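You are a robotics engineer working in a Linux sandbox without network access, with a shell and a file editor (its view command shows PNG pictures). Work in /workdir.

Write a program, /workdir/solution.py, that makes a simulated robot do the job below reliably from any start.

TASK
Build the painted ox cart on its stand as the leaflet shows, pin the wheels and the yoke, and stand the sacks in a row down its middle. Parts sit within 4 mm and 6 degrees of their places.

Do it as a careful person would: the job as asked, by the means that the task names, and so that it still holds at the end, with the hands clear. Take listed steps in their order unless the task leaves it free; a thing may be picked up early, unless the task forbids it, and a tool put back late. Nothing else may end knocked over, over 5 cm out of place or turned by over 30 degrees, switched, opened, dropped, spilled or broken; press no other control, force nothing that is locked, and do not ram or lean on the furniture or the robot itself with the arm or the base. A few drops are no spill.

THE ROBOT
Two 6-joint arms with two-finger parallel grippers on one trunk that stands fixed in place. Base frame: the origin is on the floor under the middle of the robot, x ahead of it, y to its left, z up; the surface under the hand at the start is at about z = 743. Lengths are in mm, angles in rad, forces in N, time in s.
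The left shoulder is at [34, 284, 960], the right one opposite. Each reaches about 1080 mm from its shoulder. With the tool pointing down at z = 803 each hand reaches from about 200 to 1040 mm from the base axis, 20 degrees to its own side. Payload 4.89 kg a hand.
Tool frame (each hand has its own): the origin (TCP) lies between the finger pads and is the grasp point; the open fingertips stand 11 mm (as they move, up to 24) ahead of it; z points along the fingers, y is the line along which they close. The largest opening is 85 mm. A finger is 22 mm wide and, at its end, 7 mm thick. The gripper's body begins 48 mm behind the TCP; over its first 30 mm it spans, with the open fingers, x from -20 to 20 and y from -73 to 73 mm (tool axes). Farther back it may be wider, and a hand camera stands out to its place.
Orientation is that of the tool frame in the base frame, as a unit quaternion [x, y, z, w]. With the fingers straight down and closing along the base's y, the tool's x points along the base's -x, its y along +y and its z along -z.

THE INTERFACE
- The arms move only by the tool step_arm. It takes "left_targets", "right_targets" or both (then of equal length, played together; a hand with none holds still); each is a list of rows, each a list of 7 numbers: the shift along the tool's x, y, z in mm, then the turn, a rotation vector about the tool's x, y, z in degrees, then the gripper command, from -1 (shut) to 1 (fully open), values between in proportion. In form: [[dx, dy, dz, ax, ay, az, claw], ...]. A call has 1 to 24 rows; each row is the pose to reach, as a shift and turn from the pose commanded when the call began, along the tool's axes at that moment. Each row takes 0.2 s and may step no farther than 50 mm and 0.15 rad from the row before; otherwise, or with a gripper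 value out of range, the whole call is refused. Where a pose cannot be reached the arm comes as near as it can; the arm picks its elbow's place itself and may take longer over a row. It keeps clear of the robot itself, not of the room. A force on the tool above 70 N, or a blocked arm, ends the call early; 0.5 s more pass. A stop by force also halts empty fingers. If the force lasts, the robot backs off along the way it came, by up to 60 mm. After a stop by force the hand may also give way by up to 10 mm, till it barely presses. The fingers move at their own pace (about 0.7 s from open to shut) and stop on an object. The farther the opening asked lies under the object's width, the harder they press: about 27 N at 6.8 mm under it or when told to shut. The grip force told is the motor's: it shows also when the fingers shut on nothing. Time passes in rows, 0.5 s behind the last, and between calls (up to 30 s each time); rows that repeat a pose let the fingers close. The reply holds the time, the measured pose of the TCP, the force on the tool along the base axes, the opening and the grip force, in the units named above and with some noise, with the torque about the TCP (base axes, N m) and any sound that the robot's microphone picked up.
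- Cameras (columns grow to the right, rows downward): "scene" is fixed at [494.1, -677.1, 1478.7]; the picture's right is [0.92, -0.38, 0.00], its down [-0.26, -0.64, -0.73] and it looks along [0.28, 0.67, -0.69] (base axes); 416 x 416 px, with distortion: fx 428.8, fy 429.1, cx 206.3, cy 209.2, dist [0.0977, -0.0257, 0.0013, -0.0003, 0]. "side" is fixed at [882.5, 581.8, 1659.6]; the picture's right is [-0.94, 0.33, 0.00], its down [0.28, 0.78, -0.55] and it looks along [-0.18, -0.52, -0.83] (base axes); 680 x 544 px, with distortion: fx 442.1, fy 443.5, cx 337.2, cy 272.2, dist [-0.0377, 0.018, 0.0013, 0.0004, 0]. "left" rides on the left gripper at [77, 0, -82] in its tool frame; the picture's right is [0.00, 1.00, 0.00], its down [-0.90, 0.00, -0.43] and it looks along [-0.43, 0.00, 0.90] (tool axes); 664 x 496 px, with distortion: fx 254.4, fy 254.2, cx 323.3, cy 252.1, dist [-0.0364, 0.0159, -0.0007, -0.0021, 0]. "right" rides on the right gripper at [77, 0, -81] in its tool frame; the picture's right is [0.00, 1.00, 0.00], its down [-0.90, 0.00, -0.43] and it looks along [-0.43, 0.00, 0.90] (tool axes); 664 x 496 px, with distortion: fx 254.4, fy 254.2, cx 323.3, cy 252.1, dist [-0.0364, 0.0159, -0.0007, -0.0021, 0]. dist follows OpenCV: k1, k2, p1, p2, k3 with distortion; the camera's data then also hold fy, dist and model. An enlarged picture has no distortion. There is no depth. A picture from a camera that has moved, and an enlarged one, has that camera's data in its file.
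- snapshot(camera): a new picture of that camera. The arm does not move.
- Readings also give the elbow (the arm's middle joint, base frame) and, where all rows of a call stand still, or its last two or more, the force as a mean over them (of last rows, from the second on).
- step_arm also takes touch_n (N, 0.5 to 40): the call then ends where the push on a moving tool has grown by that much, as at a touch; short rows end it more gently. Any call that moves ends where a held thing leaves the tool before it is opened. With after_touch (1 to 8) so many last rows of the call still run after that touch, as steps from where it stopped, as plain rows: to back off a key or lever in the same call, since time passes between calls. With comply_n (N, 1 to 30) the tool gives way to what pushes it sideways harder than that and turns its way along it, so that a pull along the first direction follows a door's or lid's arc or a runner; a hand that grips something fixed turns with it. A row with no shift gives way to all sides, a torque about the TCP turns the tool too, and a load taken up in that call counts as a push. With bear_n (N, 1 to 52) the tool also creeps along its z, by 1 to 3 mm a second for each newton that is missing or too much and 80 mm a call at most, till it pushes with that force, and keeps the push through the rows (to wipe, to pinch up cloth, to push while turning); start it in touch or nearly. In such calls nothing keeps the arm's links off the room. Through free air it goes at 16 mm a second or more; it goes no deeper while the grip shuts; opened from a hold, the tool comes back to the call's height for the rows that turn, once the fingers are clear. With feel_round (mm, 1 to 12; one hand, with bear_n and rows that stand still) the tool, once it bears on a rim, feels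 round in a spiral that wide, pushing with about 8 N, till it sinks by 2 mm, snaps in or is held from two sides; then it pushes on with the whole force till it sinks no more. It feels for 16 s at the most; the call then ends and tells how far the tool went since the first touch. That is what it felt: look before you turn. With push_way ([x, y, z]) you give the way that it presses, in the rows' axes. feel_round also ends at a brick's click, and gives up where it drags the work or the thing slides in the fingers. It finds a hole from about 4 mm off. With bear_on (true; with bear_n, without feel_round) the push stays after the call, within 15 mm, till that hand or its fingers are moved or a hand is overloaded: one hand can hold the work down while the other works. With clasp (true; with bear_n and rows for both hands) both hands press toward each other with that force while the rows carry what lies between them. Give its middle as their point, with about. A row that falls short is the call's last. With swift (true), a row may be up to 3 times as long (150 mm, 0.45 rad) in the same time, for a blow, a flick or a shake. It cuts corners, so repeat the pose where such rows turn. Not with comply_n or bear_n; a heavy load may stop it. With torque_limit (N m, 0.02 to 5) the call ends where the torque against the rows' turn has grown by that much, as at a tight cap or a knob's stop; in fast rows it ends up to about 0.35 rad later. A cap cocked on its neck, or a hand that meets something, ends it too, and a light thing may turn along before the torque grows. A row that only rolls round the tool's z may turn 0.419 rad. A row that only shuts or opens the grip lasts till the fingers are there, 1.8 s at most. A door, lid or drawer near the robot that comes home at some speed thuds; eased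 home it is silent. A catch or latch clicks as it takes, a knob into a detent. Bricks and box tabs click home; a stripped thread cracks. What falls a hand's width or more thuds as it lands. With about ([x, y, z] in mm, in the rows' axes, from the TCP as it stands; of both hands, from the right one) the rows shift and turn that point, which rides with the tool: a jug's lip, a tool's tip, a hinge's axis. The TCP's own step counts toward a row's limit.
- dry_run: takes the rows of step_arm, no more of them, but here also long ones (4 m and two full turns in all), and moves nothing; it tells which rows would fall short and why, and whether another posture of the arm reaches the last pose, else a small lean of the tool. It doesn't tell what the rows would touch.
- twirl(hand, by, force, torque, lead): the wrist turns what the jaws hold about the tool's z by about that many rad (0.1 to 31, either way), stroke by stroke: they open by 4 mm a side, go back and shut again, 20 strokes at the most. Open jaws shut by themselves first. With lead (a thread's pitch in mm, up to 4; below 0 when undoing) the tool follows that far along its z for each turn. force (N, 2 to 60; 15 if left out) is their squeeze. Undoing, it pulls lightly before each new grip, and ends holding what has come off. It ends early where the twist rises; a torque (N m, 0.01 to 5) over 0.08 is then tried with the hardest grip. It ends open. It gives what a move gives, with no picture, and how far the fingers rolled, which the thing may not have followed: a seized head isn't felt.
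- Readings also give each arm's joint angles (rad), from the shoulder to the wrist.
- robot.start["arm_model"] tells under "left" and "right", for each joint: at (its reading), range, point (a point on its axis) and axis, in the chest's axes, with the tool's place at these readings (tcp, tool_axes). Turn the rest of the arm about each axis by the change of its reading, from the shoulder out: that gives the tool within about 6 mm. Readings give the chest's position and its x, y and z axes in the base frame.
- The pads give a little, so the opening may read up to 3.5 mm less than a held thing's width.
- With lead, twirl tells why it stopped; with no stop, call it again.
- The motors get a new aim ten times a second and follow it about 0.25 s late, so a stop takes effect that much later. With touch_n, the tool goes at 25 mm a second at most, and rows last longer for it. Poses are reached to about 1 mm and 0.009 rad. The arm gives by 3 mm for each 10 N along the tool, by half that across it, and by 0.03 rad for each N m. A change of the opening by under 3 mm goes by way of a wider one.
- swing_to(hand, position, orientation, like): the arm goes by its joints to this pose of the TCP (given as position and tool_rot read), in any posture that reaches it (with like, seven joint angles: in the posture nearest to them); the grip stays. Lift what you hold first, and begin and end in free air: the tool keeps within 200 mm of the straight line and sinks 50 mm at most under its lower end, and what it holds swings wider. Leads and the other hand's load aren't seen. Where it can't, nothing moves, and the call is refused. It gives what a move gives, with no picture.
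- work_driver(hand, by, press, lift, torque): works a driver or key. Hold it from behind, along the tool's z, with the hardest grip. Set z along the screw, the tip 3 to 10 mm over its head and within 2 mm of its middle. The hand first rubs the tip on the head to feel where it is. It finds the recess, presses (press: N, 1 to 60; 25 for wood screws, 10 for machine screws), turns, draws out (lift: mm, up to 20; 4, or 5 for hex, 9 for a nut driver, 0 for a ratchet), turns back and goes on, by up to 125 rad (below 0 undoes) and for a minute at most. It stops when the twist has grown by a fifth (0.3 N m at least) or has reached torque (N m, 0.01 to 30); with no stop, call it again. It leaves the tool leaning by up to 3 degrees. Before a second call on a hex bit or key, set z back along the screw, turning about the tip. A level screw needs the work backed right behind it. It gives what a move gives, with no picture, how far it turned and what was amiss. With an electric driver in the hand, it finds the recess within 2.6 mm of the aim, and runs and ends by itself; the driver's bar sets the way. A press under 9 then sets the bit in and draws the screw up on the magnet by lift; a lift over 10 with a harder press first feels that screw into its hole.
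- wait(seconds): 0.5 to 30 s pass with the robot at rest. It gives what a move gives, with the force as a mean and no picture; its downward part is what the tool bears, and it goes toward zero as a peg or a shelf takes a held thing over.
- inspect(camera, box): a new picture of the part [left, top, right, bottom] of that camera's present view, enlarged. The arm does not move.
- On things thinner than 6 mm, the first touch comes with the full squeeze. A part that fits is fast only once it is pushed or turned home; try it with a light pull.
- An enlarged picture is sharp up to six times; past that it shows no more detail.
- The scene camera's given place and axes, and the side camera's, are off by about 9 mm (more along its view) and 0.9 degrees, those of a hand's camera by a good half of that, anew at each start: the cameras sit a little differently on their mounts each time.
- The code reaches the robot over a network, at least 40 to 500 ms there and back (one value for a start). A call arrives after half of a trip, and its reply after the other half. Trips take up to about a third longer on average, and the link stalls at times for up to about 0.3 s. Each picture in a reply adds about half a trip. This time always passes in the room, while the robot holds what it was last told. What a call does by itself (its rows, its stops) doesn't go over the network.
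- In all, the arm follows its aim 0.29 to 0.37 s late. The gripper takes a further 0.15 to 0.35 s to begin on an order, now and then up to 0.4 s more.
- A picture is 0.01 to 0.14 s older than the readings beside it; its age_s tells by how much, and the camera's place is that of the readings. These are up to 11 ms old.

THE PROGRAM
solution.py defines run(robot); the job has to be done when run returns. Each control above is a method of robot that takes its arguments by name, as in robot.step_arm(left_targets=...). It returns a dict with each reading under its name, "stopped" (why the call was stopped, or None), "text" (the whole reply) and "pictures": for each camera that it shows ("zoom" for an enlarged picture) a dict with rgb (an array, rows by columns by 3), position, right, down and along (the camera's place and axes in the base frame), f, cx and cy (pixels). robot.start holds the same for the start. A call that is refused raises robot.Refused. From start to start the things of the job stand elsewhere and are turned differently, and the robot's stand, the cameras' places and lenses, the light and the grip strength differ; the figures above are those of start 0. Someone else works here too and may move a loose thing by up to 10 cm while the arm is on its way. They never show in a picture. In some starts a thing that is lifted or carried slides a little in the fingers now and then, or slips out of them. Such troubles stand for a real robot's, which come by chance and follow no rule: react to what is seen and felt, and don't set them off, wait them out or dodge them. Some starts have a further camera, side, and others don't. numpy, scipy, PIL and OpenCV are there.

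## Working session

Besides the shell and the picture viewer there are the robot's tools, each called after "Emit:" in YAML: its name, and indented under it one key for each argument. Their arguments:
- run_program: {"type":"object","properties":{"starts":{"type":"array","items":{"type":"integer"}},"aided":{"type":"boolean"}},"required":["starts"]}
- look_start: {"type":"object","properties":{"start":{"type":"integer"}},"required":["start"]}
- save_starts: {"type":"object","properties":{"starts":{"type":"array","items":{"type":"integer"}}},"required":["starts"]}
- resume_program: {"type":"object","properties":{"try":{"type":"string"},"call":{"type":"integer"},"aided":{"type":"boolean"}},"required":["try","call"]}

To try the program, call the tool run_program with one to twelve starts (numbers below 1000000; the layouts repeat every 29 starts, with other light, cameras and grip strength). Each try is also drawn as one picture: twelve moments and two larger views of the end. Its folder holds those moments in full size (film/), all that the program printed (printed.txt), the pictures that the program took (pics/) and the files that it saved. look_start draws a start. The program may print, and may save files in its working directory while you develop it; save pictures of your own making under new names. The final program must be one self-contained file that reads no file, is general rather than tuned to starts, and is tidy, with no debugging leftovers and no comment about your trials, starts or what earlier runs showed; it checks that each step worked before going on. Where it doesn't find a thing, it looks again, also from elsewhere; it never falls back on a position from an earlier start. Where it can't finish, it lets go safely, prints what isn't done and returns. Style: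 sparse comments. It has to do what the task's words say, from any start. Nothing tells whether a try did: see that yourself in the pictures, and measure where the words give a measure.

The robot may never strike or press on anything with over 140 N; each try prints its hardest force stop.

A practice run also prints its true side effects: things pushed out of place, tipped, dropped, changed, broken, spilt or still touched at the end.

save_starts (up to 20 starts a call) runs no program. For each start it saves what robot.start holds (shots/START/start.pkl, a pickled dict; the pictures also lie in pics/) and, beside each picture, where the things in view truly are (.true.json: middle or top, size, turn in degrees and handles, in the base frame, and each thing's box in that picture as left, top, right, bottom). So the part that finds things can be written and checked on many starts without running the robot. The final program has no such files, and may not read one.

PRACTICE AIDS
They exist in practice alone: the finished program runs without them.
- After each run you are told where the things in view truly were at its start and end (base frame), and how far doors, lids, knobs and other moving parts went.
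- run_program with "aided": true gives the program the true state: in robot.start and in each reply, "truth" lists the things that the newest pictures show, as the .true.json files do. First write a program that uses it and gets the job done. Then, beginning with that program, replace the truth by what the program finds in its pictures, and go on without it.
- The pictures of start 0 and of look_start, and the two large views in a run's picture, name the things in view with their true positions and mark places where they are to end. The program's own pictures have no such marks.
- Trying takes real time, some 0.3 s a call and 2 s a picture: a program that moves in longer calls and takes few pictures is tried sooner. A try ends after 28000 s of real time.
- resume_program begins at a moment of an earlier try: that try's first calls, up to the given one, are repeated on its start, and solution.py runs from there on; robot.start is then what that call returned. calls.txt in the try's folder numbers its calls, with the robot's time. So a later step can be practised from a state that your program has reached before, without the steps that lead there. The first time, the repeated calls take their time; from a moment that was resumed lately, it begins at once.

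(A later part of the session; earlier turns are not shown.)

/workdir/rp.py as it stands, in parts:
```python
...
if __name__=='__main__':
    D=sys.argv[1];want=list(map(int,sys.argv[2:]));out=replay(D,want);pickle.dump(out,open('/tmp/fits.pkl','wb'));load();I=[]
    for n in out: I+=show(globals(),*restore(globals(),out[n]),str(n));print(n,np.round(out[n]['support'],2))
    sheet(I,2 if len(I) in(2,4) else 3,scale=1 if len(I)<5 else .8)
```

```bash
cd /workdir && head -42 runs/017_start50/notes.txt | cut -c1-200 | grep -v fits; sed -n 126,160p runs/017_start50/notes.txt | cut -c1-170
```

```text
20 49s large [0.3 0.3 0.3 0.66 0.91]
20 49s large [0.34 0.34 0.36 0.38 0.84]
20 49s large [0.31 0.32 0.38 0.38 0.83]
20 49s furniture [0.83 0.79 0.8 0.8 0.81 0.82 0.7 0.85 0.8 0.78 0.84 0.73 0.72] [[-3.32 3.06 -9.99 0.21 -0.04 -0.17] [1.5 0.28 -1.34 -0.05 -0.19 0.07]]
20 49s leaflet [[0.82 [1016 -1.36]] [0.44 [1017 60]] [0.43 [1018 152]] [0.43 [1017 105]] [0.34 [1014 -84]] [0.4 [1015 -48]]]
20 49s seed yoke [626 201 757] [1.73 1.66 1.63 1.22]
20 49s seed sack [588 -328 773] [1.38 1.18 0.75 0.71]
20 49s seed sack [633 -207 773] [1.43 1.4 0.85 0.74]
20 49s seed sack [565 -64 773] [1.26 1.03 0.66 0.63]
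20 49s seed sack [520 -502 751] [0.15 0.14 0.14 0.12]
20 49s seed sack [520 -170 758] [0.08 0.08 0.07 0.06]
20 49s seed pin [618 316 747] [1.36 1.17 0.57 0.25]
20 49s seed pin [714 -272 779] [0.96 0.67 0.49 0.47]
20 49s seed pin [902 196 779] [0.8 0.76 0.68 0.55]
20 49s seed pin [1046 96 799] [0.82 0.49 0.49 0.29]
20 49s seed pin [1042 -96 803] []
20 49s seed pin [890 252 787] []
20 49s survey [[stand [832 -1.57 852]] [rack [843 287 759]] [rack [814 -250 759]] [leaflet [1094 -2.54 882]] [yoke [608 215 757]] [sack [636 -206 772]] [sack [588 -326 772]] [sack [563 -69 772]] [pin 
26 92s seed pin [1049 90 809] [0.52 0.4 -0 0]
26 92s seed pin [1070 96 810] [0.59 0.54 0.49 0.38]
26 92s close pin 2 [[[1064 67 801] [0.46 -0.88 -0.13] [31 70]]]
29 101s seed pin [1049 90 809] [0.55 0.51 0.49 0.45]
29 101s seed pin [1070 96 810] [0.67 0.6 0.59 0.56]
29 101s close pin 3 [[[1076 92 811] [0.97 -0.07 0.25] [6.79 9.62]]]
29 101s looked for pin [[1076 92 811] [0.97 -0.07 0.25] [5.97 -3.21 0.44]]
35 122s seed pin [713 -272 782] [0.89 0.87 0.75 0.66]
35 122s close pin 2 [[[714 -271 783] [-0.08 -0.08 0.99] [0.53 6.28]]]
35 122s looked for pin [[714 -271 783] [-0.08 -0.08 0.99] [-0.13 0.35 0.38]]
40 137s seed pin [616 317 748] [1.42 1.4 1.39 1.03]
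40 137s close pin 2 [[[618 313 749] [0.2 -0.98 -0] [0.95 0.24]]]
40 137s looked for pin [[618 313 749] [0.2 -0.98 -0] [0.59 -0.67 0.34]]
40 137s == stake left 1.75 True [730 342 810] -> [905 42 898] z [-0.1 0.49 -0.87] 6 16
43 149s sight stake 0.85 [-0.71 -0.52 -0.01 -0.06 0.22 0.34]
46 157s grip 20.1 [-0.29 -0.08 -0.49 -0.01 0.23 0.26] [0.03 0.06 0.16]
52 172s gauge 2 [0.8 0.96] in hand [1.05 1.76 -0.35 0.42 -0.12 0.1] holder [-0.16 0.85 0.04]
55 175s gauge 2 [0.83 0.83] in hand [1.19 1.65 -0.41 0.29 -0.06 -0.07] holder [-0.05 -0.37 -0.02]
60 185s insert 0 off [0.17 -0.86 0.43 0.05 -0.07 -0.12] short 0.24 False then [-0.07 -0.57 0.01 0.04 0.15 -0.12] [0.2 0.1 2.9]
64 189s confirm [0.79 0.9] [-0.72 -0.2 0.27 -0.17 0.33 -2.38]
64 189s == stake right 1.45 True [713 -324 810] -> [898 -54 898] z [0.5 -0 -0.87] 6 18
352 849s seed pin [1047 111 813] [0.33 0.3 0.15 0.14]
352 849s seed pin [1076 92 811] [0.49 0.37 0.26 0.1]
352 849s close pin 2 []
354 857s seed pin [1051 87 809] [0.48 0.46 0.44 0.41]
354 857s seed pin [1076 92 811] [0.49 0.48 0.46 0.41]
354 857s close pin 3 []
360 874s seed pin [916 140 751] [1.03 1.01 0.99 0.87]
360 874s seed pin [1048 92 807] [0.6 0.57 0.36 0.26]
360 874s seed pin [1032 -108 791] [0.54 0.54 0.54 0.16]
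360 874s seed pin [1076 148 871] []
360 874s seed pin [1080 44 863] []
360 874s   truth [922 128 749] -157 90 off [-0.37 2.1 4.41] tilt 72
366 894s seed pin [916 140 752] [1.11 1.09 1.04 0.43]
366 894s   truth [922 128 749] -157 90 off [-0.62 0.99 0.32] tilt 90
366 894s close pin 2 [[[916 141 749] [-0.39 0.92 -0] [8.11 17.8]]]
369 906s seed pin [916 140 748] [1.14 1.11 1.09 0.54]
369 906s   truth [922 128 749] -157 90 off [-0.47 0.97 0.18] tilt 90
369 906s close pin 3 [[[916 141 749] [-0.39 0.92 0] [8.21 17.65]]]
369 906s looked for pin [[916 141 749] [-0.39 0.92 0] [-159 49 -61]]
369 906s == pin right 4.77 True [714 -270 783] -> [826 -98 843] z [-0.11 -0.11 -0.99] 6 2
371 912s   fits [0.68 0.23 0.2 0.26 0.26]
371 912s sight pin 0.68 [0.48 0.66 -0.05 -0.02 0.13 -0.01]
374 920s grip 12.1 [0.05 -0.69 0.12 0.24 -0.19 0] [0.29 -0.19 0.17]
382 943s gauge 2 [0.82 0.75] in hand [1.2 0.33 -0.18 0.05 6.08 0.01] holder [-1.3 -0.13 0.06]
386 948s in hand 24 0.75 [1.12 0.48 -0.6 0.06 6.38 0.02]
386 948s gauge 2 [0.66 0.62] in hand [1.31 0.48 -0.87 0.05 6.54 0.01] holder [-0.12 0.1 -0.02]
389 953s gauge 2 [0.73 0.41] in hand [1.4 0.01 -0.28 0.22 6.75 0.05] holder [-0.39 0.3 -0.02]
391 957s mishap
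401 985s locate stand [0.8 0.58 0.55 0.94 0.81 0.86 0.82 0.8 0.86 0.85 0.89 0.73] [0.85 0.54 -0.04]
401 985s onward right 2 2.53 [825 -97 843] None
407 1002s gauge 2 [0.69 0.65] in hand [1.23 0.38 -0.92 0.17 6.47 0.04] holder [-0.84 -0.48 0.01]
410 1006s gauge 2 [0.81 0.53] in hand [1.13 0.37 -0.03 0.13 6.4 0.03] holder [-0.25 -0.11 -0.01]
415 1014s insert 0 off [0.11 -0.03 0.31 -0.3 -0.15 -0.45] short 25.84 True then [0.31 -0.11 -0.03 -0.3 -0.15 -0.45] [0.1 -0.4 0.1]
418 1016s gauge 2 [0.74 0.53] in hand [1.11 0.38 -0.71 0.08 6.33 0.02] holder [-0.14 -0.01 -0.02]
423 1025s insert 1 off [-0.34 0.59 0.58 0.02 0.2 0.11] short 11.15 True then [-0.41 1.54 0.04 0.33 0.21 -0.07] [1.5 -0.2 -0.7]
```

```bash
cd /workdir && awk '$1>=340' runs/017_start56/notes.txt | grep -v "seed\|fits\|locate\|insert\|push" | cut -c1-180 | head -100
```

```text
341 731s sight pin 0.91 [0 0.52 1.35 0.41 0.03 -0]
344 738s grip 12.5 [-0.16 -0.06 0.54 0.11 0.12 0.28] [0.17 0.13 0.31]
351 755s gauge 2 [0.81 0.67] in hand [0.78 0.62 1.19 0.01 -0.5 -0.01] holder [-0.23 0.75 -0.13]
354 757s gauge 2 [0.88 0.78] in hand [0.79 0.1 1.19 0.13 0 -0.13] holder [0.11 -0.04 0.01]
363 769s confirm [0.85 0.79] [0.06 -0.17 -0.01 0.45 2.39 0]
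363 769s == yoke right 52 False [624 337 757] -> [1019 32 850] z [0.02 0.26 -0.97] 6 2
366 809s sight yoke 0.86 [1.63 1.08 0.04 0.03 0.04 -0.13]
369 816s grip 18 [0.41 0.83 -0.11 0.14 -0.04 -0.07] [-0.02 -0.12 0.14]
372 820s onward right 1 51 [653 -460 757] None
384 884s   truth [653 -460 756] 180 0 off [1.22 -0.93 2.01] tilt 0.37
384 884s close yoke 2 [[[654 -461 759] [-0 0 1] [2.75 0.4]]]
384 884s looked for yoke [[654 -461 759] [-0 0 1] [1.26 -0.93 2.26]]
384 884s == yoke right 52 False [654 -461 759] -> [1019 32 850] z [0 -0 -1] 6 1
387 922s sight yoke 0.91 [-0.02 0.07 -0.01 0.02 -0 0.01]
390 928s grip 18 [-0.1 0.42 -0.44 -0.01 -0.08 -0.01] [0.13 -0.05 0]
393 932s onward right 1 51 [653 -460 757] None
403 982s   truth [652 -459 756] 180 0 off [1.37 -1.3 1.72] tilt 0.28
403 982s close yoke 2 [[[653 -460 759] [-0 0 1] [2.03 0.36]]]
403 982s looked for yoke [[653 -460 759] [-0 0 1] [0.42 -0.3 1.97]]
403 982s == yoke right 52 False [653 -460 759] -> [1019 32 850] z [0 -0 -1] 6 1
406 1020s sight yoke 0.95 [-0.37 0.06 -0 0.01 0 0.02]
409 1027s grip 18 [-0.19 0.07 0.17 0.32 -0.3 0.37] [0.16 0.12 -0.03]
412 1031s STOP stopped in row 2 (right hand): the held thing left the tool; the commanded pose is now the measured one
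412 1031s mishap
421 1049s   truth [655 -458 756] -179 0 off [0.92 -1.34 0.04] tilt 0.07
427 1070s   truth [655 -458 756] -179 0 off [0.42 -1.09 0.48] tilt 0.33
427 1070s close yoke 2 [[[655 -459 758] [-0 -0 1] [0.7 0.3]]]
427 1070s fallen yoke [653 -460 793] [[655 -459 758] [-0 -0 1] [1 0.02 0]]
427 1070s == yoke right 52 False [655 -459 758] -> [1019 32 850] z [0 0 -1] 6 1
431 1113s sight yoke 0.97 [0.74 -0.05 0.04 0 0.01 0.02]
434 1120s grip 18.3 [-0.61 -0.42 -0.63 0.46 -0.1 -0.36] [0.08 0.2 -0.04]
437 1124s onward right 1 51 [653 -460 757] None
439 1156s STOP stopped in row 1 (right hand): the held thing left the tool; the commanded pose is now the measured one
439 1156s mishap
449 1181s   truth [670 -460 756] -179 0 off [-0.22 -1.86 -0.34] tilt 0.05
455 1201s   truth [670 -460 756] -179 0 off [1.11 -2.22 0.25] tilt 0.39
455 1201s close yoke 2 [[[671 -462 758] [-0 -0.01 1] [1.5 0.36]]]
455 1201s fallen yoke [653 -460 826] [[671 -462 758] [-0 -0.01 1] [1 0.01 0]]
455 1201s == yoke right 53 False [671 -462 758] -> [1019 32 850] z [-0.26 0 -0.97] 6 5
457 1236s sight yoke 0.92 [-0.12 0.79 -0 -0.01 -0.02 0.05]
460 1243s grip 18.1 [-0.02 0.53 0.2 0.29 -0.28 0.49] [-0.19 -0.01 0.06]
463 1247s onward right 1 51 [733 -520 757] None
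472 1296s   truth [732 -520 756] -180 0 off [-0.25 -0.31 1] tilt 0.26
472 1296s close yoke 2 [[[732 -520 758] [-0 0 1] [1.76 0.27]]]
472 1296s looked for yoke [[732 -520 758] [-0 0 1] [-1.2 -0.31 1.25]]
472 1296s == yoke right 52 False [732 -520 758] -> [1019 32 850] z [0 -0 -1] 6 1
474 1330s sight yoke 0.96 [0.84 -0.34 -0.01 0.01 -0 0.03]
477 1337s grip 18 [-0.64 -0.4 0.24 -0.13 0 -0.23] [0.12 0.03 0.21]
480 1341s onward right 1 52 [633 -560 757] None
490 1392s   truth [632 -558 756] 135 0 off [1.3 -1.64 0.9] tilt 0.49
490 1392s close yoke 2 [[[633 -560 758] [-0.01 -0 1] [1.25 0.54]]]
490 1392s looked for yoke [[633 -560 758] [-0.01 -0 1] [0.34 0.35 1.15]]
490 1392s == yoke right 52 False [633 -560 758] -> [1019 32 850] z [0.19 -0.18 -0.97] 6 2
492 1427s sight yoke 0.88 [-0.36 0.1 0.05 -0.02 -0.08 0.07]
495 1434s grip 18 [-0.1 -0.59 -0.1 0.18 -0.39 -0.13] [0.15 0.02 0.09]
498 1438s onward right 1 51 [653 -460 757] None
507 1490s   truth [653 -458 756] 135 0 off [1.07 -2.84 -0.82] tilt 0.3
507 1490s close yoke 2 [[[654 -461 756] [-0 0.01 1] [1.51 0.38]]]
507 1490s looked for yoke [[654 -461 756] [-0 0.01 1] [1.12 -0.83 -0.57]]
507 1490s == yoke right 53 False [654 -461 756] -> [1019 32 850] z [-0.18 0.18 -0.97] 6 5
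509 1525s sight yoke 0.95 [-0.56 0.35 0.01 -0 -0 -0.06]
512 1532s grip 17.8 [0.53 -0.52 -0.04 -0.39 0.26 -0.16] [0.12 0.12 0]
515 1536s onward right 1 51 [553 -440 757] None
525 1589s   truth [551 -440 756] -180 0 off [1.58 -1.4 1.02] tilt 0.24
525 1589s close yoke 2 [[[553 -441 758] [-0 0 1] [1.92 0.41]]]
525 1589s looked for yoke [[553 -441 758] [-0 0 1] [-0.37 -1.4 1.27]]
525 1589s == yoke right 52 False [553 -441 758] -> [1019 32 850] z [0.26 -0 -0.96] 6 4
528 1627s sight yoke 0.85 [1.11 -0.56 0.03 -0.01 0.06 -0.06]
531 1633s grip 17.9 [0.41 0.18 0.05 -0.2 -0.02 -0.14] [0.25 0.03 0.07]
534 1637s onward right 1 51 [633 -560 757] None
543 1687s   truth [645 -566 756] 141 0 off [-0.05 -0.59 -0] tilt 0.17
543 1687s close yoke 2 [[[645 -567 757] [0 -0 1] [13.7 5.55]]]
546 1696s   truth [645 -566 756] 141 0 off [0.55 -1.71 0.7] tilt 0.3
546 1696s close yoke 3 [[[646 -568 758] [-0 -0 1] [14.81 5.09]]]
546 1696s looked for yoke [[646 -568 758] [-0 -0 1] [12.6 -7.72 0.95]]
546 1696s == yoke right 53 False [646 -568 758] -> [1019 32 850] z [0 0 -1] 6 1
548 1731s sight yoke 0.88 [0.65 0.74 0 -0.02 -0.02 0.48]
551 1738s grip 18 [0.2 0.33 0.12 -0.31 0.37 0.34] [0.01 0.14 0.18]
554 1742s onward right 1 51 [733 -520 757] None
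563 1792s   truth [732 -518 756] 135 0 off [0.75 -1.77 0.61] tilt 0.2
563 1792s close yoke 2 [[[733 -520 758] [-0 -0 1] [0.91 0.24]]]
563 1792s looked for yoke [[733 -520 758] [-0 -0 1] [-0.2 0.22 0.86]]
563 1792s == yoke right 53 False [733 -520 758] -> [1019 32 850] z [0 0 -1] 6 1
565 1827s sight yoke 0.94 [0.12 0.43 -0.01 -0.02 0.01 -0.08]
568 1834s grip 18 [-0.26 0.08 -0.01 0 0.02 -0.28] [0.1 0.02 0.05]
571 1838s onward right 1 51 [633 -560 757] None
581 1891s   truth [634 -557 756] 90 0 off [1.18 -1.03 -0.21] tilt 0.34
581 1891s close yoke 2 [[[635 -558 757] [-0 0 1] [2.98 0.34]]]
581 1891s looked for yoke [[635 -558 757] [-0 0 1] [2.23 1.98 0.04]]
581 1891s == yoke right 53 False [635 -558 757] -> [1019 32 850] z [0 -0 -1] 6 1
584 1929s sight yoke 0.97 [-1.1 0.38 0.01 0.01 -0.04 0.06]
587 1936s grip 17.9 [-0.35 -0.57 0.14 -0.19 -0.19 -0.08] [0 0 0.23]
590 1940s onward right 1 51 [733 -520 757] None
599 1994s   truth [732 -519 756] -180 0 off [1.13 -1.31 1.21] tilt 0.38
599 1994s close yoke 2 [[[733 -520 758] [-0 -0.01 1] [1.51 0.39]]]
599 1994s looked for yoke [[733 -520 758] [-0 -0.01 1] [0.18 -0.32 1.46]]
599 1994s == yoke right 52 False [733 -520 758] -> [1019 32 850] z [0 0.01 -1] 6 0
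601 2028s sight yoke 0.94 [-0.75 -0.04 0.01 0.01 0.05 0.02]
604 2035s grip 17.9 [-0.02 0.16 -0.62 0.17 -0.48 -0] [0.19 -0.09 -0.06]
607 2039s onward right 1 51 [653 -460 757] None
```

```bash
cd /workdir && grep -h "large" runs/017_*/notes.txt runs/016_start1[3-9]/notes.txt | awk 'NR%3==1' | cut -c1-100 | head -30; head -8 runs/017_start56/notes.txt | cut -c1-220; grep -n "slid\|draw nearer\|mishap\|locate stand" runs/017_start24/notes.txt | cut -c1-200; grep "gauge" runs/017_start56/notes.txt | cut -d' ' -f5-9 | cut -c1-30 | head -12
```

```text
20 45s large [0.3 0.32 0.35 0.68 0.91]
20 49s large [0.28 0.3 0.4 0.69 0.93]
20 45s large [0.28 0.29 0.31 0.69 0.92]
58 168s large [0.35 0.36 0.61 0.67 0.68]
20 43s large [0.35 0.35 0.36 0.42 0.89]
20 44s large [0.32 0.35 0.38 0.86 0.86]
20 52s large [0.28 0.28 0.34 0.35 0.8]
20 41s large [0.32 0.37 0.4 0.85 0.85]
20 44s large [0.33 0.36 0.39 0.41 0.86]
20 45s large [0.36 0.37 0.4 0.9 0.9]
20 44s large [0.35 0.36 0.36 0.36 0.83]
20 49s large [0.31 0.32 0.38 0.38 0.83]
20 45s large [0.36 0.42 0.42 0.88 0.88]
20 43s large [0.26 0.33 0.34 0.34 0.82]
20 44s large [0.37 0.38 0.39 0.8 0.83]
20 48s large [0.34 0.34 0.36 0.38 0.86]
20 42s large [0.3 0.32 0.35 0.39 0.82]
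20 49s large [0.32 0.36 0.37 0.38 0.83]
20 48s large [0.34 0.37 0.41 0.42 0.89]
20 49s large [0.32 0.4 0.4 0.88 0.88]
20 45s large [0.3 0.31 0.33 0.55 0.69]
20 45s large [0.37 0.4 0.41 0.41 0.91]
20 45s large [0.36 0.42 0.42 0.88 0.88]
20 45s furniture [0.61 0.86 0.86 0.83 0.87 0.84 0.79 0.83 0.87 0.89 0.83 0.8 0.86] [[-1.27 0.36 5.1 -0.37 0.41 0] [-3.86 -5.22 10.16 0.25 0.07 -0.63]]
20 45s leaflet [[0.91 [973 107]] [0.9 [974 107]] [0.3 [1023 112]] [0.34 [939 348]] [0.55 [970 216]] [0.3 [1041 5.87]]]
20 45s seed yoke [622 290 762] [1.68 1.62 1.35 0.98]
20 45s seed sack [581 -260 773] [1.41 1.36 0.79 0.73]
20 45s seed sack [558 19.11 773] [1.25 1.17 0.64 0.62]
35:49 145s mishap
36:58 168s locate stand [0.14] [0.88 -9.84 -0.36]
38:58 168s locate stand [0.35] [1.91 -23.24 -0.96]
39:58 168s locate stand [0.91] [-60 -22.27 -0.98]
99:237 523s mishap
[0.92 0.66] in hand [1.03
[0.91 0.59] in hand [1.3
[0.88 0.6] in hand [-1.13
[0.87 0.56] in hand [-1.28
[0.83 0.89] in hand [-2.4
[0.83 0.83] in hand [-2.61
[0.83 0.9] in hand [-0.75
[0.75 0.85] in hand [-0.4
[0.92 0.67 0.9 0.92] in
[0.87 0.65 0.79 0.92] in
[0.91 0.66 0.94 0.89] in
[0.87 0.75 0.91 0.86] in
```

```bash
cd /workdir && for s in 26 28; do echo == $s; n=$(grep -n "insert 8" runs/017_start$s/notes.txt | head -1 | cut -d: -f1); sed -n "$((n-24)),$((n+14))p" runs/017_start$s/notes.txt | grep -v "seed\|fits" | cut -c1-185; done
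```

```text
== 26
277 590s insert 0 off [-0.19 1.01 0.05 -0.29 -0.1 0.21] short 0.52 False then [-0.23 0.06 -0.04 -0.31 0.26 -0.16] [0.3 2.2 -2.1]
281 594s confirm [0.84 0.72] [0.77 0.07 0.55 0.32 0.18 0]
281 594s == wheel right 4.03 True [875 -177 816] -> [843 48 828] z [-0.18 0.65 -0.74] 6 5
284 602s sight wheel 0.75 [-0 1.06 1.11 -0.18 -0.04 -0.01]
287 608s grip 27.1 [0.33 -0.27 0.12 0.2 -0.05 0.3] [-0.33 -0.14 0.01]
294 628s gauge 2 [0.83 0.84] in hand [-1.15 -0.49 0.69 0.08 0.16 -0.09] holder [0.69 -0.09 -0.13]
297 631s gauge 2 [0.81 0.83] in hand [-0.8 -0.3 -0.17 0.07 0.19 -0.09] holder [0.39 0.31 -0.01]
302 640s insert 0 off [-0.98 0.05 0.34 0.01 0.1 0.11] short 0.6 False then [-0.2 0.18 -0.01 -0.02 0.02 0.04] [-0.5 -3.5 -1.4]
306 644s confirm [0.78 0.9] [0.73 0.11 0.56 0.05 -0.12 0]
306 644s == pin left 6.6 True [727 538 749] -> [852 211 842] z [-0.63 0.33 -0.71] 6 6
309 655s sight pin 0.79 [-0 -0.67 -0.03 -0.21 0.02 -0]
312 661s grip 12.5 [0.83 -0.73 -0.61 -0.4 0.05 -0.41] [-0.11 0.05 0.08]
319 678s gauge 2 [0.76 0.66] in hand [-1.19 -0.24 2.16 0.18 -0.61 -0.18] holder [-0.29 1.46 0.02]
322 680s gauge 2 [0.8 0.74] in hand [-0.99 0.32 0.57 0.31 -0.09 -0.31] holder [0.72 1.08 0.23]
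327 687s insert 0 off [-0.3 -0.33 0.16 -0.07 -0.24 -0.07] short 25.17 True then [-0.5 -0.34 0.09 -0.07 -0.24 -0.07] [0.3 0 1]
330 688s gauge 2 [0.81 0.75] in hand [-1.41 -0.02 0.16 0.28 -0.33 -0.28] holder [-0.15 0.01 0.06]
335 694s insert 1 off [0.21 -0.34 0.98 -0.07 -0.46 -0.12] short 25.41 True then [0.5 0.02 0.23 -0.06 -0.6 -0.12] [-0.5 0.3 0.5]
338 698s insert 2 off [-0.14 -0.2 -0.02 -0.07 -0.46 -0.12] short 25.41 True then [-0.8 0.06 0.23 -0.06 -0.6 -0.12] [0.1 -0.1 1.1]
344 705s insert 3 off [-0.15 0.16 -0.02 -0.07 -0.46 -0.12] short 25.31 True then [0.61 -0.28 0.23 -0.06 -0.6 -0.12] [0.4 0.9 -0.1]
350 712s insert 4 off [-0.15 -0.88 -0.12 -0.07 -0.46 -0.12] short 25.01 True then [-1.19 -1.28 0.29 -0.03 -0.78 -0.19] [0.4 0.8 0.6]
353 713s gauge 2 [0.79 0.75] in hand [-0.88 -0.02 0.01 0.33 -0.19 -0.33] holder [0.2 0.3 0.06]
358 719s insert 5 off [0.05 -0.21 -0.53 0.18 0.12 -0.24] short 25.51 True then [-0.79 -0.01 -0.04 0.18 0.12 -0.24] [0.5 0 0.3]
364 726s insert 6 off [-0.44 -0.15 -0.23 0.18 0.12 -0.24] short 25.51 True then [-0.69 -0.01 -0.04 0.18 0.12 -0.24] [0.5 0.1 0.4]
370 733s insert 7 off [-0.23 0.41 -0.13 0.18 0.12 -0.24] short 25.51 True then [0.31 -0.16 -0.04 0.18 0.12 -0.24] [-0.1 0.2 1.2]
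376 740s insert 8 off [0.71 -0.65 0.77 0.18 0.12 -0.24] short 25.51 True then [-0.59 -0.1 -0.04 0.18 0.12 -0.24] [0.1 0.3 1.1]
379 743s mishap
380 745s onward left 2 8.1 [852 214 842] None
384 749s gauge 2 [0.77 0.81] in hand [-0.33 0 -0.41 0.13 -0.27 -0.13] holder [-0.81 -3.01 -0.37]
387 752s gauge 2 [0.76 0.8] in hand [-0.27 0.27 0 0.22 -0.72 -0.22] holder [0.09 -0.18 -0.08]
392 759s insert 0 off [-0.18 -0.29 0.35 -0.04 0.07 0.14] short 5.18 False then [-0.29 0.1 -0.03 -0.04 0.07 0.14] [-0.3 -0.3 -0.8]
396 763s confirm [0.84 0.81] [-0.46 0.43 0.11 0.21 -3.78 0]
396 763s == pin right 20.36 False [630 177 748] -> [842 19.21 843] z [0.18 -0.29 -0.94] 6 24
398 791s sight pin 0.72 [0.04 0.12 2.64 0.47 -0.02 -0]
401 798s grip 12.6 [-0.49 -0.07 -0.53 -0.02 0.24 -0.23] [-0.3 0.15 0.1]
404 802s onward right 1 12.95 [664 -340 749] None
415 835s   truth [650 -339 749] 90 90 off [-0.4 1.38 0.66] tilt 91
415 835s close pin 2 [[[663 -338 750] [1 0 -0.01] [2.83 0.64]]]
415 835s looked for pin [[663 -338 750] [1 0 -0.01] [-1.4 2.41 0.52]]
== 28
310 837s sight wheel 0.54 [0.01 0.77 0.94 -0.04 -0.01 0.01]
313 846s grip 28.2 [-0 -0.07 0.25 0.18 -0.08 -0.4] [-0.41 0 0.05]
320 867s in hand 23 0.71 [0.82 -0.73 -0.09 -0.27 0.28 0.13]
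320 867s gauge 2 [0.62 0.63] in hand [0.81 -0.75 -0.11 -0.28 0.23 0.2] holder [0.26 -0.39 -0.07]
323 872s in hand 1 0.8 [1.12 -1.02 -0.57 -0.5 0.17 0.3]
323 872s gauge 2 [0.63 0.63] in hand [1.1 -0.94 -0.43 -0.24 0.21 0.17] holder [0.23 -0.1 0]
328 885s insert 0 off [-0.52 0.37 -0.7 -0.03 -0.11 -0.1] short 0.86 False then [-0.11 0.76 0.02 -0.1 -0.15 -0.06] [-2 4.3 -1.5]
332 890s confirm [0.73 0.54] [0.87 0.21 0.43 0.13 -0.04 0]
332 890s == pin right 6.34 True [598 130 749] -> [797 -132 842] z [0.32 0.64 -0.7] 6 5
334 899s sight pin 0.82 [0.04 0.52 -0.36 0.2 0 -0]
337 907s grip 12.2 [0.2 -0.7 0.14 0.22 0.25 0.11] [-0.04 -0.04 -0.06]
345 933s gauge 2 [0.77 0.47] in hand [1.98 1.5 -0.39 0.09 0.64 0.09] holder [-0.31 -0.13 0.05]
349 939s gauge 2 [0.74 0.65] in hand [2.23 1.53 -0.67 0.05 0.62 0.05] holder [1.01 0 -0.03]
352 943s gauge 2 [0.82 0.69] in hand [2.69 1.16 -0.91 0.05 0.31 0.05] holder [1.19 0.16 -0]
357 952s insert 0 off [-0.15 -0.16 -0.55 0.23 0.02 0.43] short 26.03 True then [-0.07 0.02 0.05 0.13 0.13 0.39] [0.8 1 1.2]
360 954s gauge 2 [0.81 0.68] in hand [2.06 1.36 -1.01 0.15 0.63 0.15] holder [0.31 0.02 -0.09]
365 963s insert 1 off [0.5 0.53 -0.04 0.08 0.31 0.04] short 25.44 True then [0.43 0.36 0.15 0.03 0.41 0.14] [-0.2 -0.2 1.8]
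371 972s insert 2 off [-0.33 0.19 0.05 0.08 0.31 0.04] short 25.34 True then [-0.45 0.89 0.15 0.03 0.41 0.14] [0.5 0.4 1.9]
377 981s insert 3 off [0.29 0.51 -0.05 0.08 0.31 0.04] short 25.64 True then [-0.75 0.9 0.15 0.03 0.41 0.14] [0.7 -0.5 1.1]
383 991s insert 4 off [-0.51 -0.17 0.15 0.08 0.31 0.04] short 25.74 True then [0.46 1.06 0.15 0.03 0.41 0.14] [1 0.2 0.7]
386 992s gauge 2 [0.83 0.64] in hand [2.52 1.03 -1.03 0.02 0.6 0.02] holder [0.58 0.04 0.03]
391 1001s insert 5 off [0.47 0.54 0.71 0.24 0.27 0] short 25.91 True then [1.16 0.75 0.14 0.2 0.37 0.11] [0 0.2 0.2]
397 1010s insert 6 off [-0.13 -0.18 0.41 0.24 0.27 0] short 26.01 True then [0.01 -0.81 0.14 0.2 0.37 0.11] [0 0.2 1.2]
403 1020s insert 7 off [-0.41 0.1 -0.09 0.24 0.27 0] short 25.4 True then [-1.2 1.71 0.13 0.31 0.34 -0.03] [1.6 0.4 1.4]
409 1029s insert 8 off [-0.03 0.32 0.91 0.24 0.27 0] short 26.01 True then [0.56 0.67 0.14 0.2 0.37 0.11] [0.3 0.4 0.9]
412 1034s mishap
413 1035s onward right 2 10.54 [800 -132 842] None
417 1043s gauge 2 [0.72 0.51] in hand [2.09 1.35 -0.65 0.04 0.78 0.04] holder [-1.09 -0.02 0.08]
420 1047s gauge 2 [0.83 0.66] in hand [2.63 1.2 -0.92 0.02 0.4 0.02] holder [0.38 0.05 -0.01]
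425 1056s insert 0 off [-0.1 -0.09 0.22 -0.36 -0.14 -0.08] short 25.88 True then [-0.2 0.01 -0.06 -0.36 -0.14 -0.08] [0.5 0.4 0.4]
428 1057s gauge 2 [0.82 0.61] in hand [2.92 1.22 -1.47 0.02 0.46 0.02] holder [0.97 0.02 -0.05]
433 1067s insert 1 off [0.27 0.57 -0.12 0.06 0.19 -0.01] short 26.51 True then [0.26 0.31 0.06 0.24 0.15 0] [0.8 0.9 1.1]
439 1076s insert 2 off [0.22 0.17 0.07 0.24 0.15 0] short 26.21 True then [-0.15 -0.08 0.06 0.24 0.15 0] [-0.8 -0.5 1.3]
442 1081s insert 3 off [0.12 -0.26 -0.02 0.21 0.18 -0.07] short 26.21 True then [0.47 0.82 0.07 0.21 0.18 -0.07] [-0.2 0.8 2.5]
445 1086s insert 4 off [-0.08 -0.28 0.08 0.21 0.18 -0.07] short 26.61 True then [0.73 -0.49 0.07 0.21 0.18 -0.07] [-0.6 -0.5 0.5]
448 1087s gauge 2 [0.81 0.68] in hand [2.74 1.24 -1.04 0.11 0.69 0.11] holder [-0.68 0.06 0]
453 1098s insert 5 off [0.12 -0 -0.39 0.15 0.37 -0.01] short 9.37 False then [0.17 -1.3 0.14 -0 0.37 0.05] [-3 -0.2 0.5]
457 1102s confirm [0.63 0.56] [-0.23 -0.45 -0.07 0.52 -2.12 0]
457 1102s == pin right 22.19 False [935 -102 749] -> [792 60 842] z [0.01 0.71 -0.71] 6 78
```

```bash
cd /workdir && sed -i "s#open('/tmp/fits.pkl','wb')#open(os.environ.get('O','/tmp/a')+'.pkl','wb')#; s#scale=1 if len(I)<5 else .8)#out=os.environ.get('O','/tmp/a')+'.png',scale=1 if len(I)<5 else .8)#" rp.py && (O=/tmp/r26 timeout 560 ./py rp.py runs/017_start26 319 330 384 > /tmp/r26.txt 2>&1 &) ; O=/tmp/r28 timeout 560 ./py rp.py runs/017_start28 345 386 448; sleep 3; cat /tmp/r26.txt
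```

```text
end of log 449
345 [0.77 0.47]
386 [0.83 0.64]
448 [0.81 0.68]
end of log 385
319 [0.76 0.66]
330 [0.81 0.75]
384 [0.77 0.81]
```

View /tmp/r26.png

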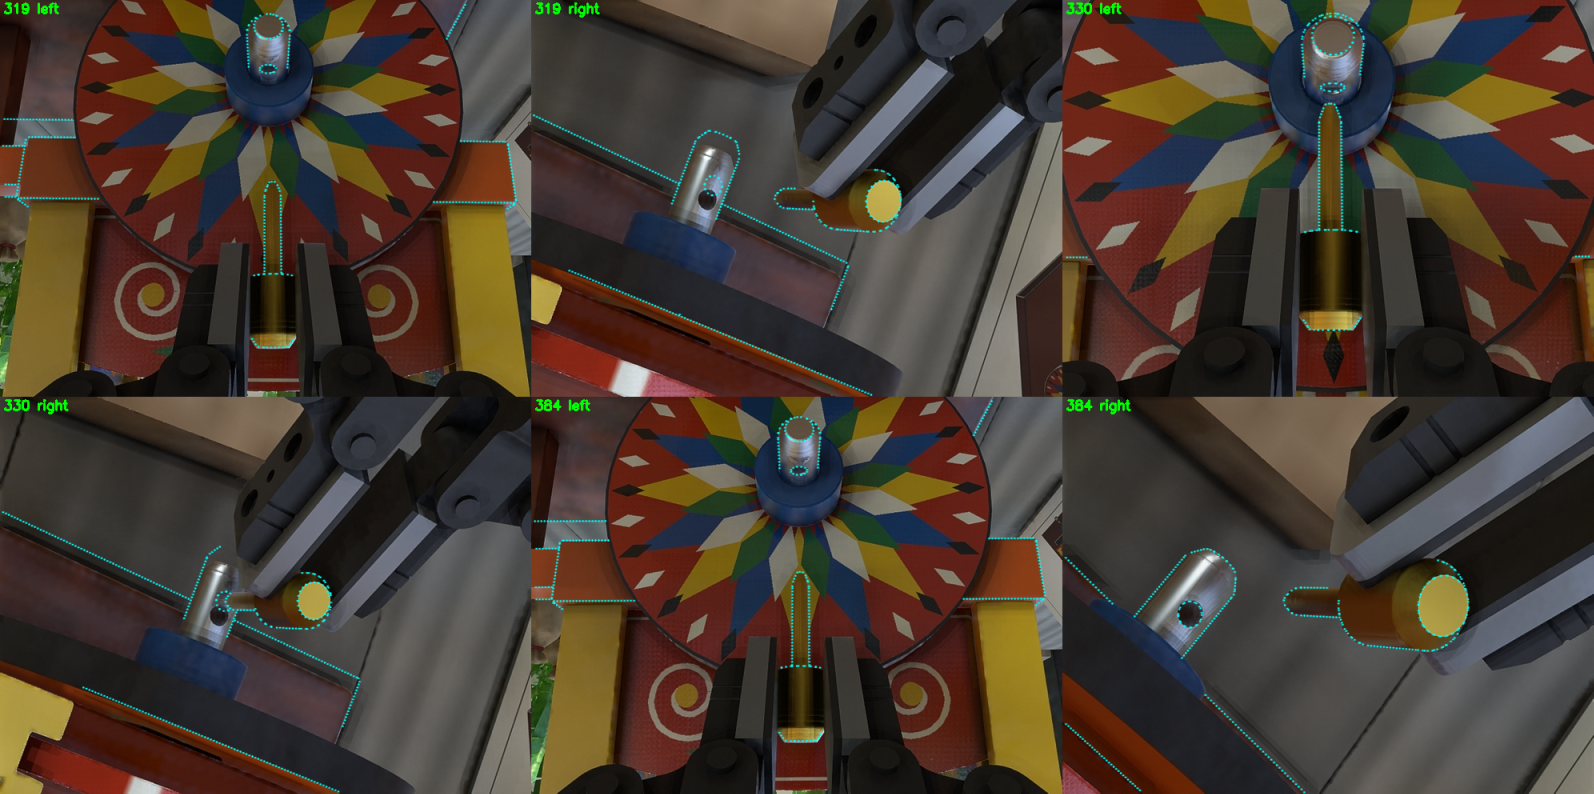

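View /tmp/r28.png

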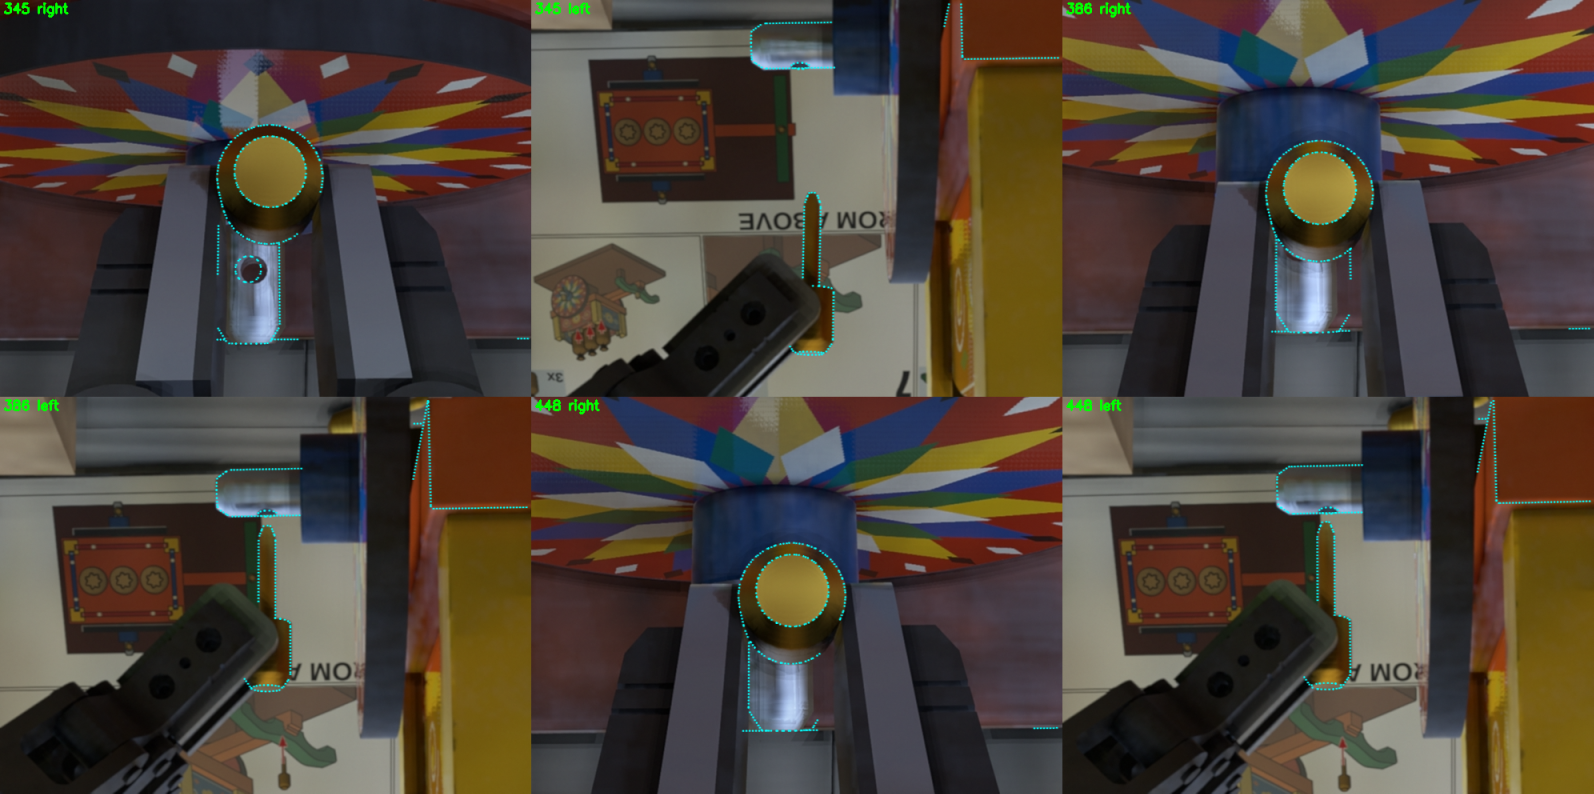

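```bash
cd /workdir && cat src/b_mesh.py; sed -n 70,100p dev.py; grep -h furniture runs/01[67]_*/notes.txt | cut -d' ' -f4,5,11 | tr '\n' ';'
```

```text
# ---------------------------------------------------------------- shapes

def rect(x0, x1, y0, y1):
    return np.array([(x0, y0), (x1, y0), (x1, y1), (x0, y1)], float)


def circle(r, n=24, x=0.0, y=0.0):
    a = np.arange(n) * 2 * np.pi / n
    return np.c_[x + r * np.cos(a), y + r * np.sin(a)]


class Mesh:
    """Faces, which hide what is behind them, and edges, which are looked for in pictures."""

    def __init__(self):
        self.tris, self.normals = np.zeros((0, 3, 3)), np.zeros((0, 3))
        self.edges, self.colours, self.marks = np.zeros((0, 4, 3)), np.zeros(0, int), np.zeros(0, bool)

    def add(self, tris, normals, edges, colour, T):
        T = np.eye(4) if T is None else T
        R = T[:3, :3]
        tris = np.reshape(tris, (-1, 3, 3))
        self.tris = np.concatenate([self.tris, apply(T, tris)])
        self.normals = np.concatenate([self.normals, np.reshape(normals, (-1, 3)) @ R.T])
        edges = np.reshape(edges, (-1, 4, 3))
        edges = np.concatenate([apply(T, edges[:, :2]), edges[:, 2:] @ R.T], 1)
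        self.edges = np.concatenate([self.edges, edges])
        self.colours = np.concatenate([self.colours, np.broadcast_to(colour, len(edges))])
        self.marks = np.concatenate([self.marks, np.full(len(edges), not len(tris))])
        corners = np.concatenate([self.tris.reshape(-1, 3), self.edges[:, 0]])
        self.low, self.high = corners.min(0), corners.max(0)
        self.middle, self.radius = (self.low + self.high) / 2, np.linalg.norm(self.high - self.low) / 2
        return self

    def loft(self, rings, colour, T=None, plain=False):
        """Solid through (outline, z) rings from the bottom up; outlines run anticlockwise."""
        P = np.array([np.c_[ring, np.full(len(ring), z)] for ring, z in rings])
        Q = np.roll(P, -1, 1)
        sides = unit(np.cross(Q[1:] - P[:-1], P[1:] - Q[:-1]))
        n = P.shape[1]
        around = np.concatenate([np.tile(-UP, (1, n, 1)), sides, np.tile(UP, (1, n, 1))])
        edges = np.concatenate([np.stack([P, Q, around[:-1], around[1:]], 2),
                                np.stack([P[:-1], P[1:], sides, np.roll(sides, 1, 1)], 2)])
        tris = [np.stack([P[:-1], Q[:-1], Q[1:]], 2), np.stack([P[:-1], Q[1:], P[1:]], 2)]
        normals = [sides, sides]
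        for ring, normal in ((P[0, ::-1], -UP), (P[-1], UP)):
            tris.append(np.stack([np.tile(ring[0], (n - 2, 1)), ring[1:-1], ring[2:]], 1))
            normals.append(np.tile(normal, (n - 2, 1)))
        return self.add(np.concatenate([t.reshape(-1, 3, 3) for t in tris]),
                        np.concatenate([v.reshape(-1, 3) for v in normals]),
                        [] if plain else edges, colour, T)

    def prism(self, outline, z0, z1, colour, T=None, plain=False):
        return self.loft([(outline, z0), (outline, z1)], colour, T, plain)

    def box(self, x0, x1, y0, y1, z0, z1, colour, T=None, plain=False):
        return self.prism(rect(x0, x1, y0, y1), z0, z1, colour, T, plain)

    def lathe(self, profile, colour, T=None, n=24):
        return self.loft([(circle(r, n), z) for r, z in profile], colour, T)

    def mark(self, path, z, colour, T=None):
        """A path on a face that looks along +z, with the colour to its right."""
        P = np.c_[path, np.full(len(path), z)]
        inward = unit(np.cross(UP, P[1:] - P[:-1]))
        return self.add([], [], np.stack([P[:-1], P[1:], np.tile(UP, (len(inward), 1)), inward], 1), colour, T)

    def hole(self, ring, z, T=None):
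        return self.mark(np.r_[ring, ring[:1]], z, HOLE, T)

    def hides(self, T, eye, points, slack=0.6):
        """Which of the points the solid at T covers, seen from eye."""
        back = inv(T)
        eye = apply(back, eye)
        rays = apply(back, points) - eye
        far = np.linalg.norm(rays, axis=1)
        rays /= far[:, None]
        out = np.zeros(len(points), bool)
        near = np.linalg.norm(np.cross(rays, self.middle - eye), axis=1) < self.radius
        a, b, c = (self.tris - eye).transpose(1, 0, 2)
        depth = (a * self.normals).sum(1)
        front = depth < 0
        if not (near.any() and front.any()):
            return out
        a, b, c, depth, normals = a[front], b[front], c[front], depth[front], self.normals[front]
        rays = rays[near]
        s = [rays @ np.cross(u, v).T for u, v in ((a, b), (b, c), (c, a))]
        facing = rays @ normals.T
        before = (facing < 0) & (facing * far[near, None] < depth - slack * np.abs(facing) - 0.02)
        # Fans over a hollow outline cancel by their winding.
        winding = ((s[0] < 0) & (s[1] < 0) & (s[2] < 0)).astype(int) - ((s[0] > 0) & (s[1] > 0) & (s[2] > 0))
        out[near] = (winding * before).sum(1) > 0
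        return out


            out.append((n,kw,r))
    return out
class Replay:
    class Refused(Exception): pass
    class End(BaseException): pass
    def __init__(s,D,stop=10**9): s.log=replies(D);s.start=s.log[0][2];s.n=0;s.stop=stop
    def __getattr__(s,name):
        def call(**kw):
            s.n+=1
            if s.n>=min(len(s.log),s.stop): raise Replay.End('end of log')
            if s.log[s.n][0]!=name: raise Replay.End(f'call {s.n}: {name} but log has {s.log[s.n][0]}')
            return s.log[s.n][2]
        return call
def survey_views(D,g):
    L=replies(D)
    class R: start=L[0][2]
    A={h:g['Arm'](R,h) for h in('left','right')};V=[]
    for n,kw,r in L[1:]:
        if n=='step_arm':
            for a in A.values(): a.read(r)
        else:
            v=g['View'](list(r['pictures'].values())[0],A[kw['camera']].camera);v.blockers=[s for a in A.values() for s in a.solids()];V.append(v)
    return A,V
def truth_things(g,s):
    from alltruth import truth
    G=type('G',(),{k:staticmethod(v) if callable(v) else v for k,v in g.items() if not k.startswith('__')});tr=truth(s);N=lambda n:[t for t in tr if t['name']==n]
    t=N('cart stand')[0];st=G.Thing(G.STAND,G.pose(t['centre'])@G.turn('z',t['yaw']+90)@G.shift(55,0,60));out=[st]
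    for side in(1,-1):
        ga=max(N('cart gate'),key=lambda t:side*t['centre'][1])
        rack=G.Thing(G.RACK,G.pose((*ga['centre'][:2],775))@G.turn('z',ga['yaw']+90)@G.shift(-52))
        out+=[rack]+[G.Thing(k,T,rack) for k,T in G.rack_load(side)]
[0.84 0.88 0.8;[0.83 0.84 0.83;[0.81 0.77 0.76;[0.81 0.78 0.84;[0.83 0.84 0.77;[0.81 0.74 0.83;[0.84 0.85 0.81;[0.85 0.84 0.87;[0.86 0.85 0.8;[0.82 0.86 0.79;[0.78 0.79 0.78;[0.8 0.86 0.84;[0.8 0.83 0.78;[0.83 0.84 0.81;[0.83 0.82 0.82;[0.85 0.86 0.87;[0.85 0.86 0.86;[0.74 0.81 0.76;[0.84 0.81 0.79;[0.82 0.8 0.87;[0.88 0.84 0.85;[0.84 0.84 0.81;[0.83 0.79 0.85;[0.61 0.86 0.83;
```

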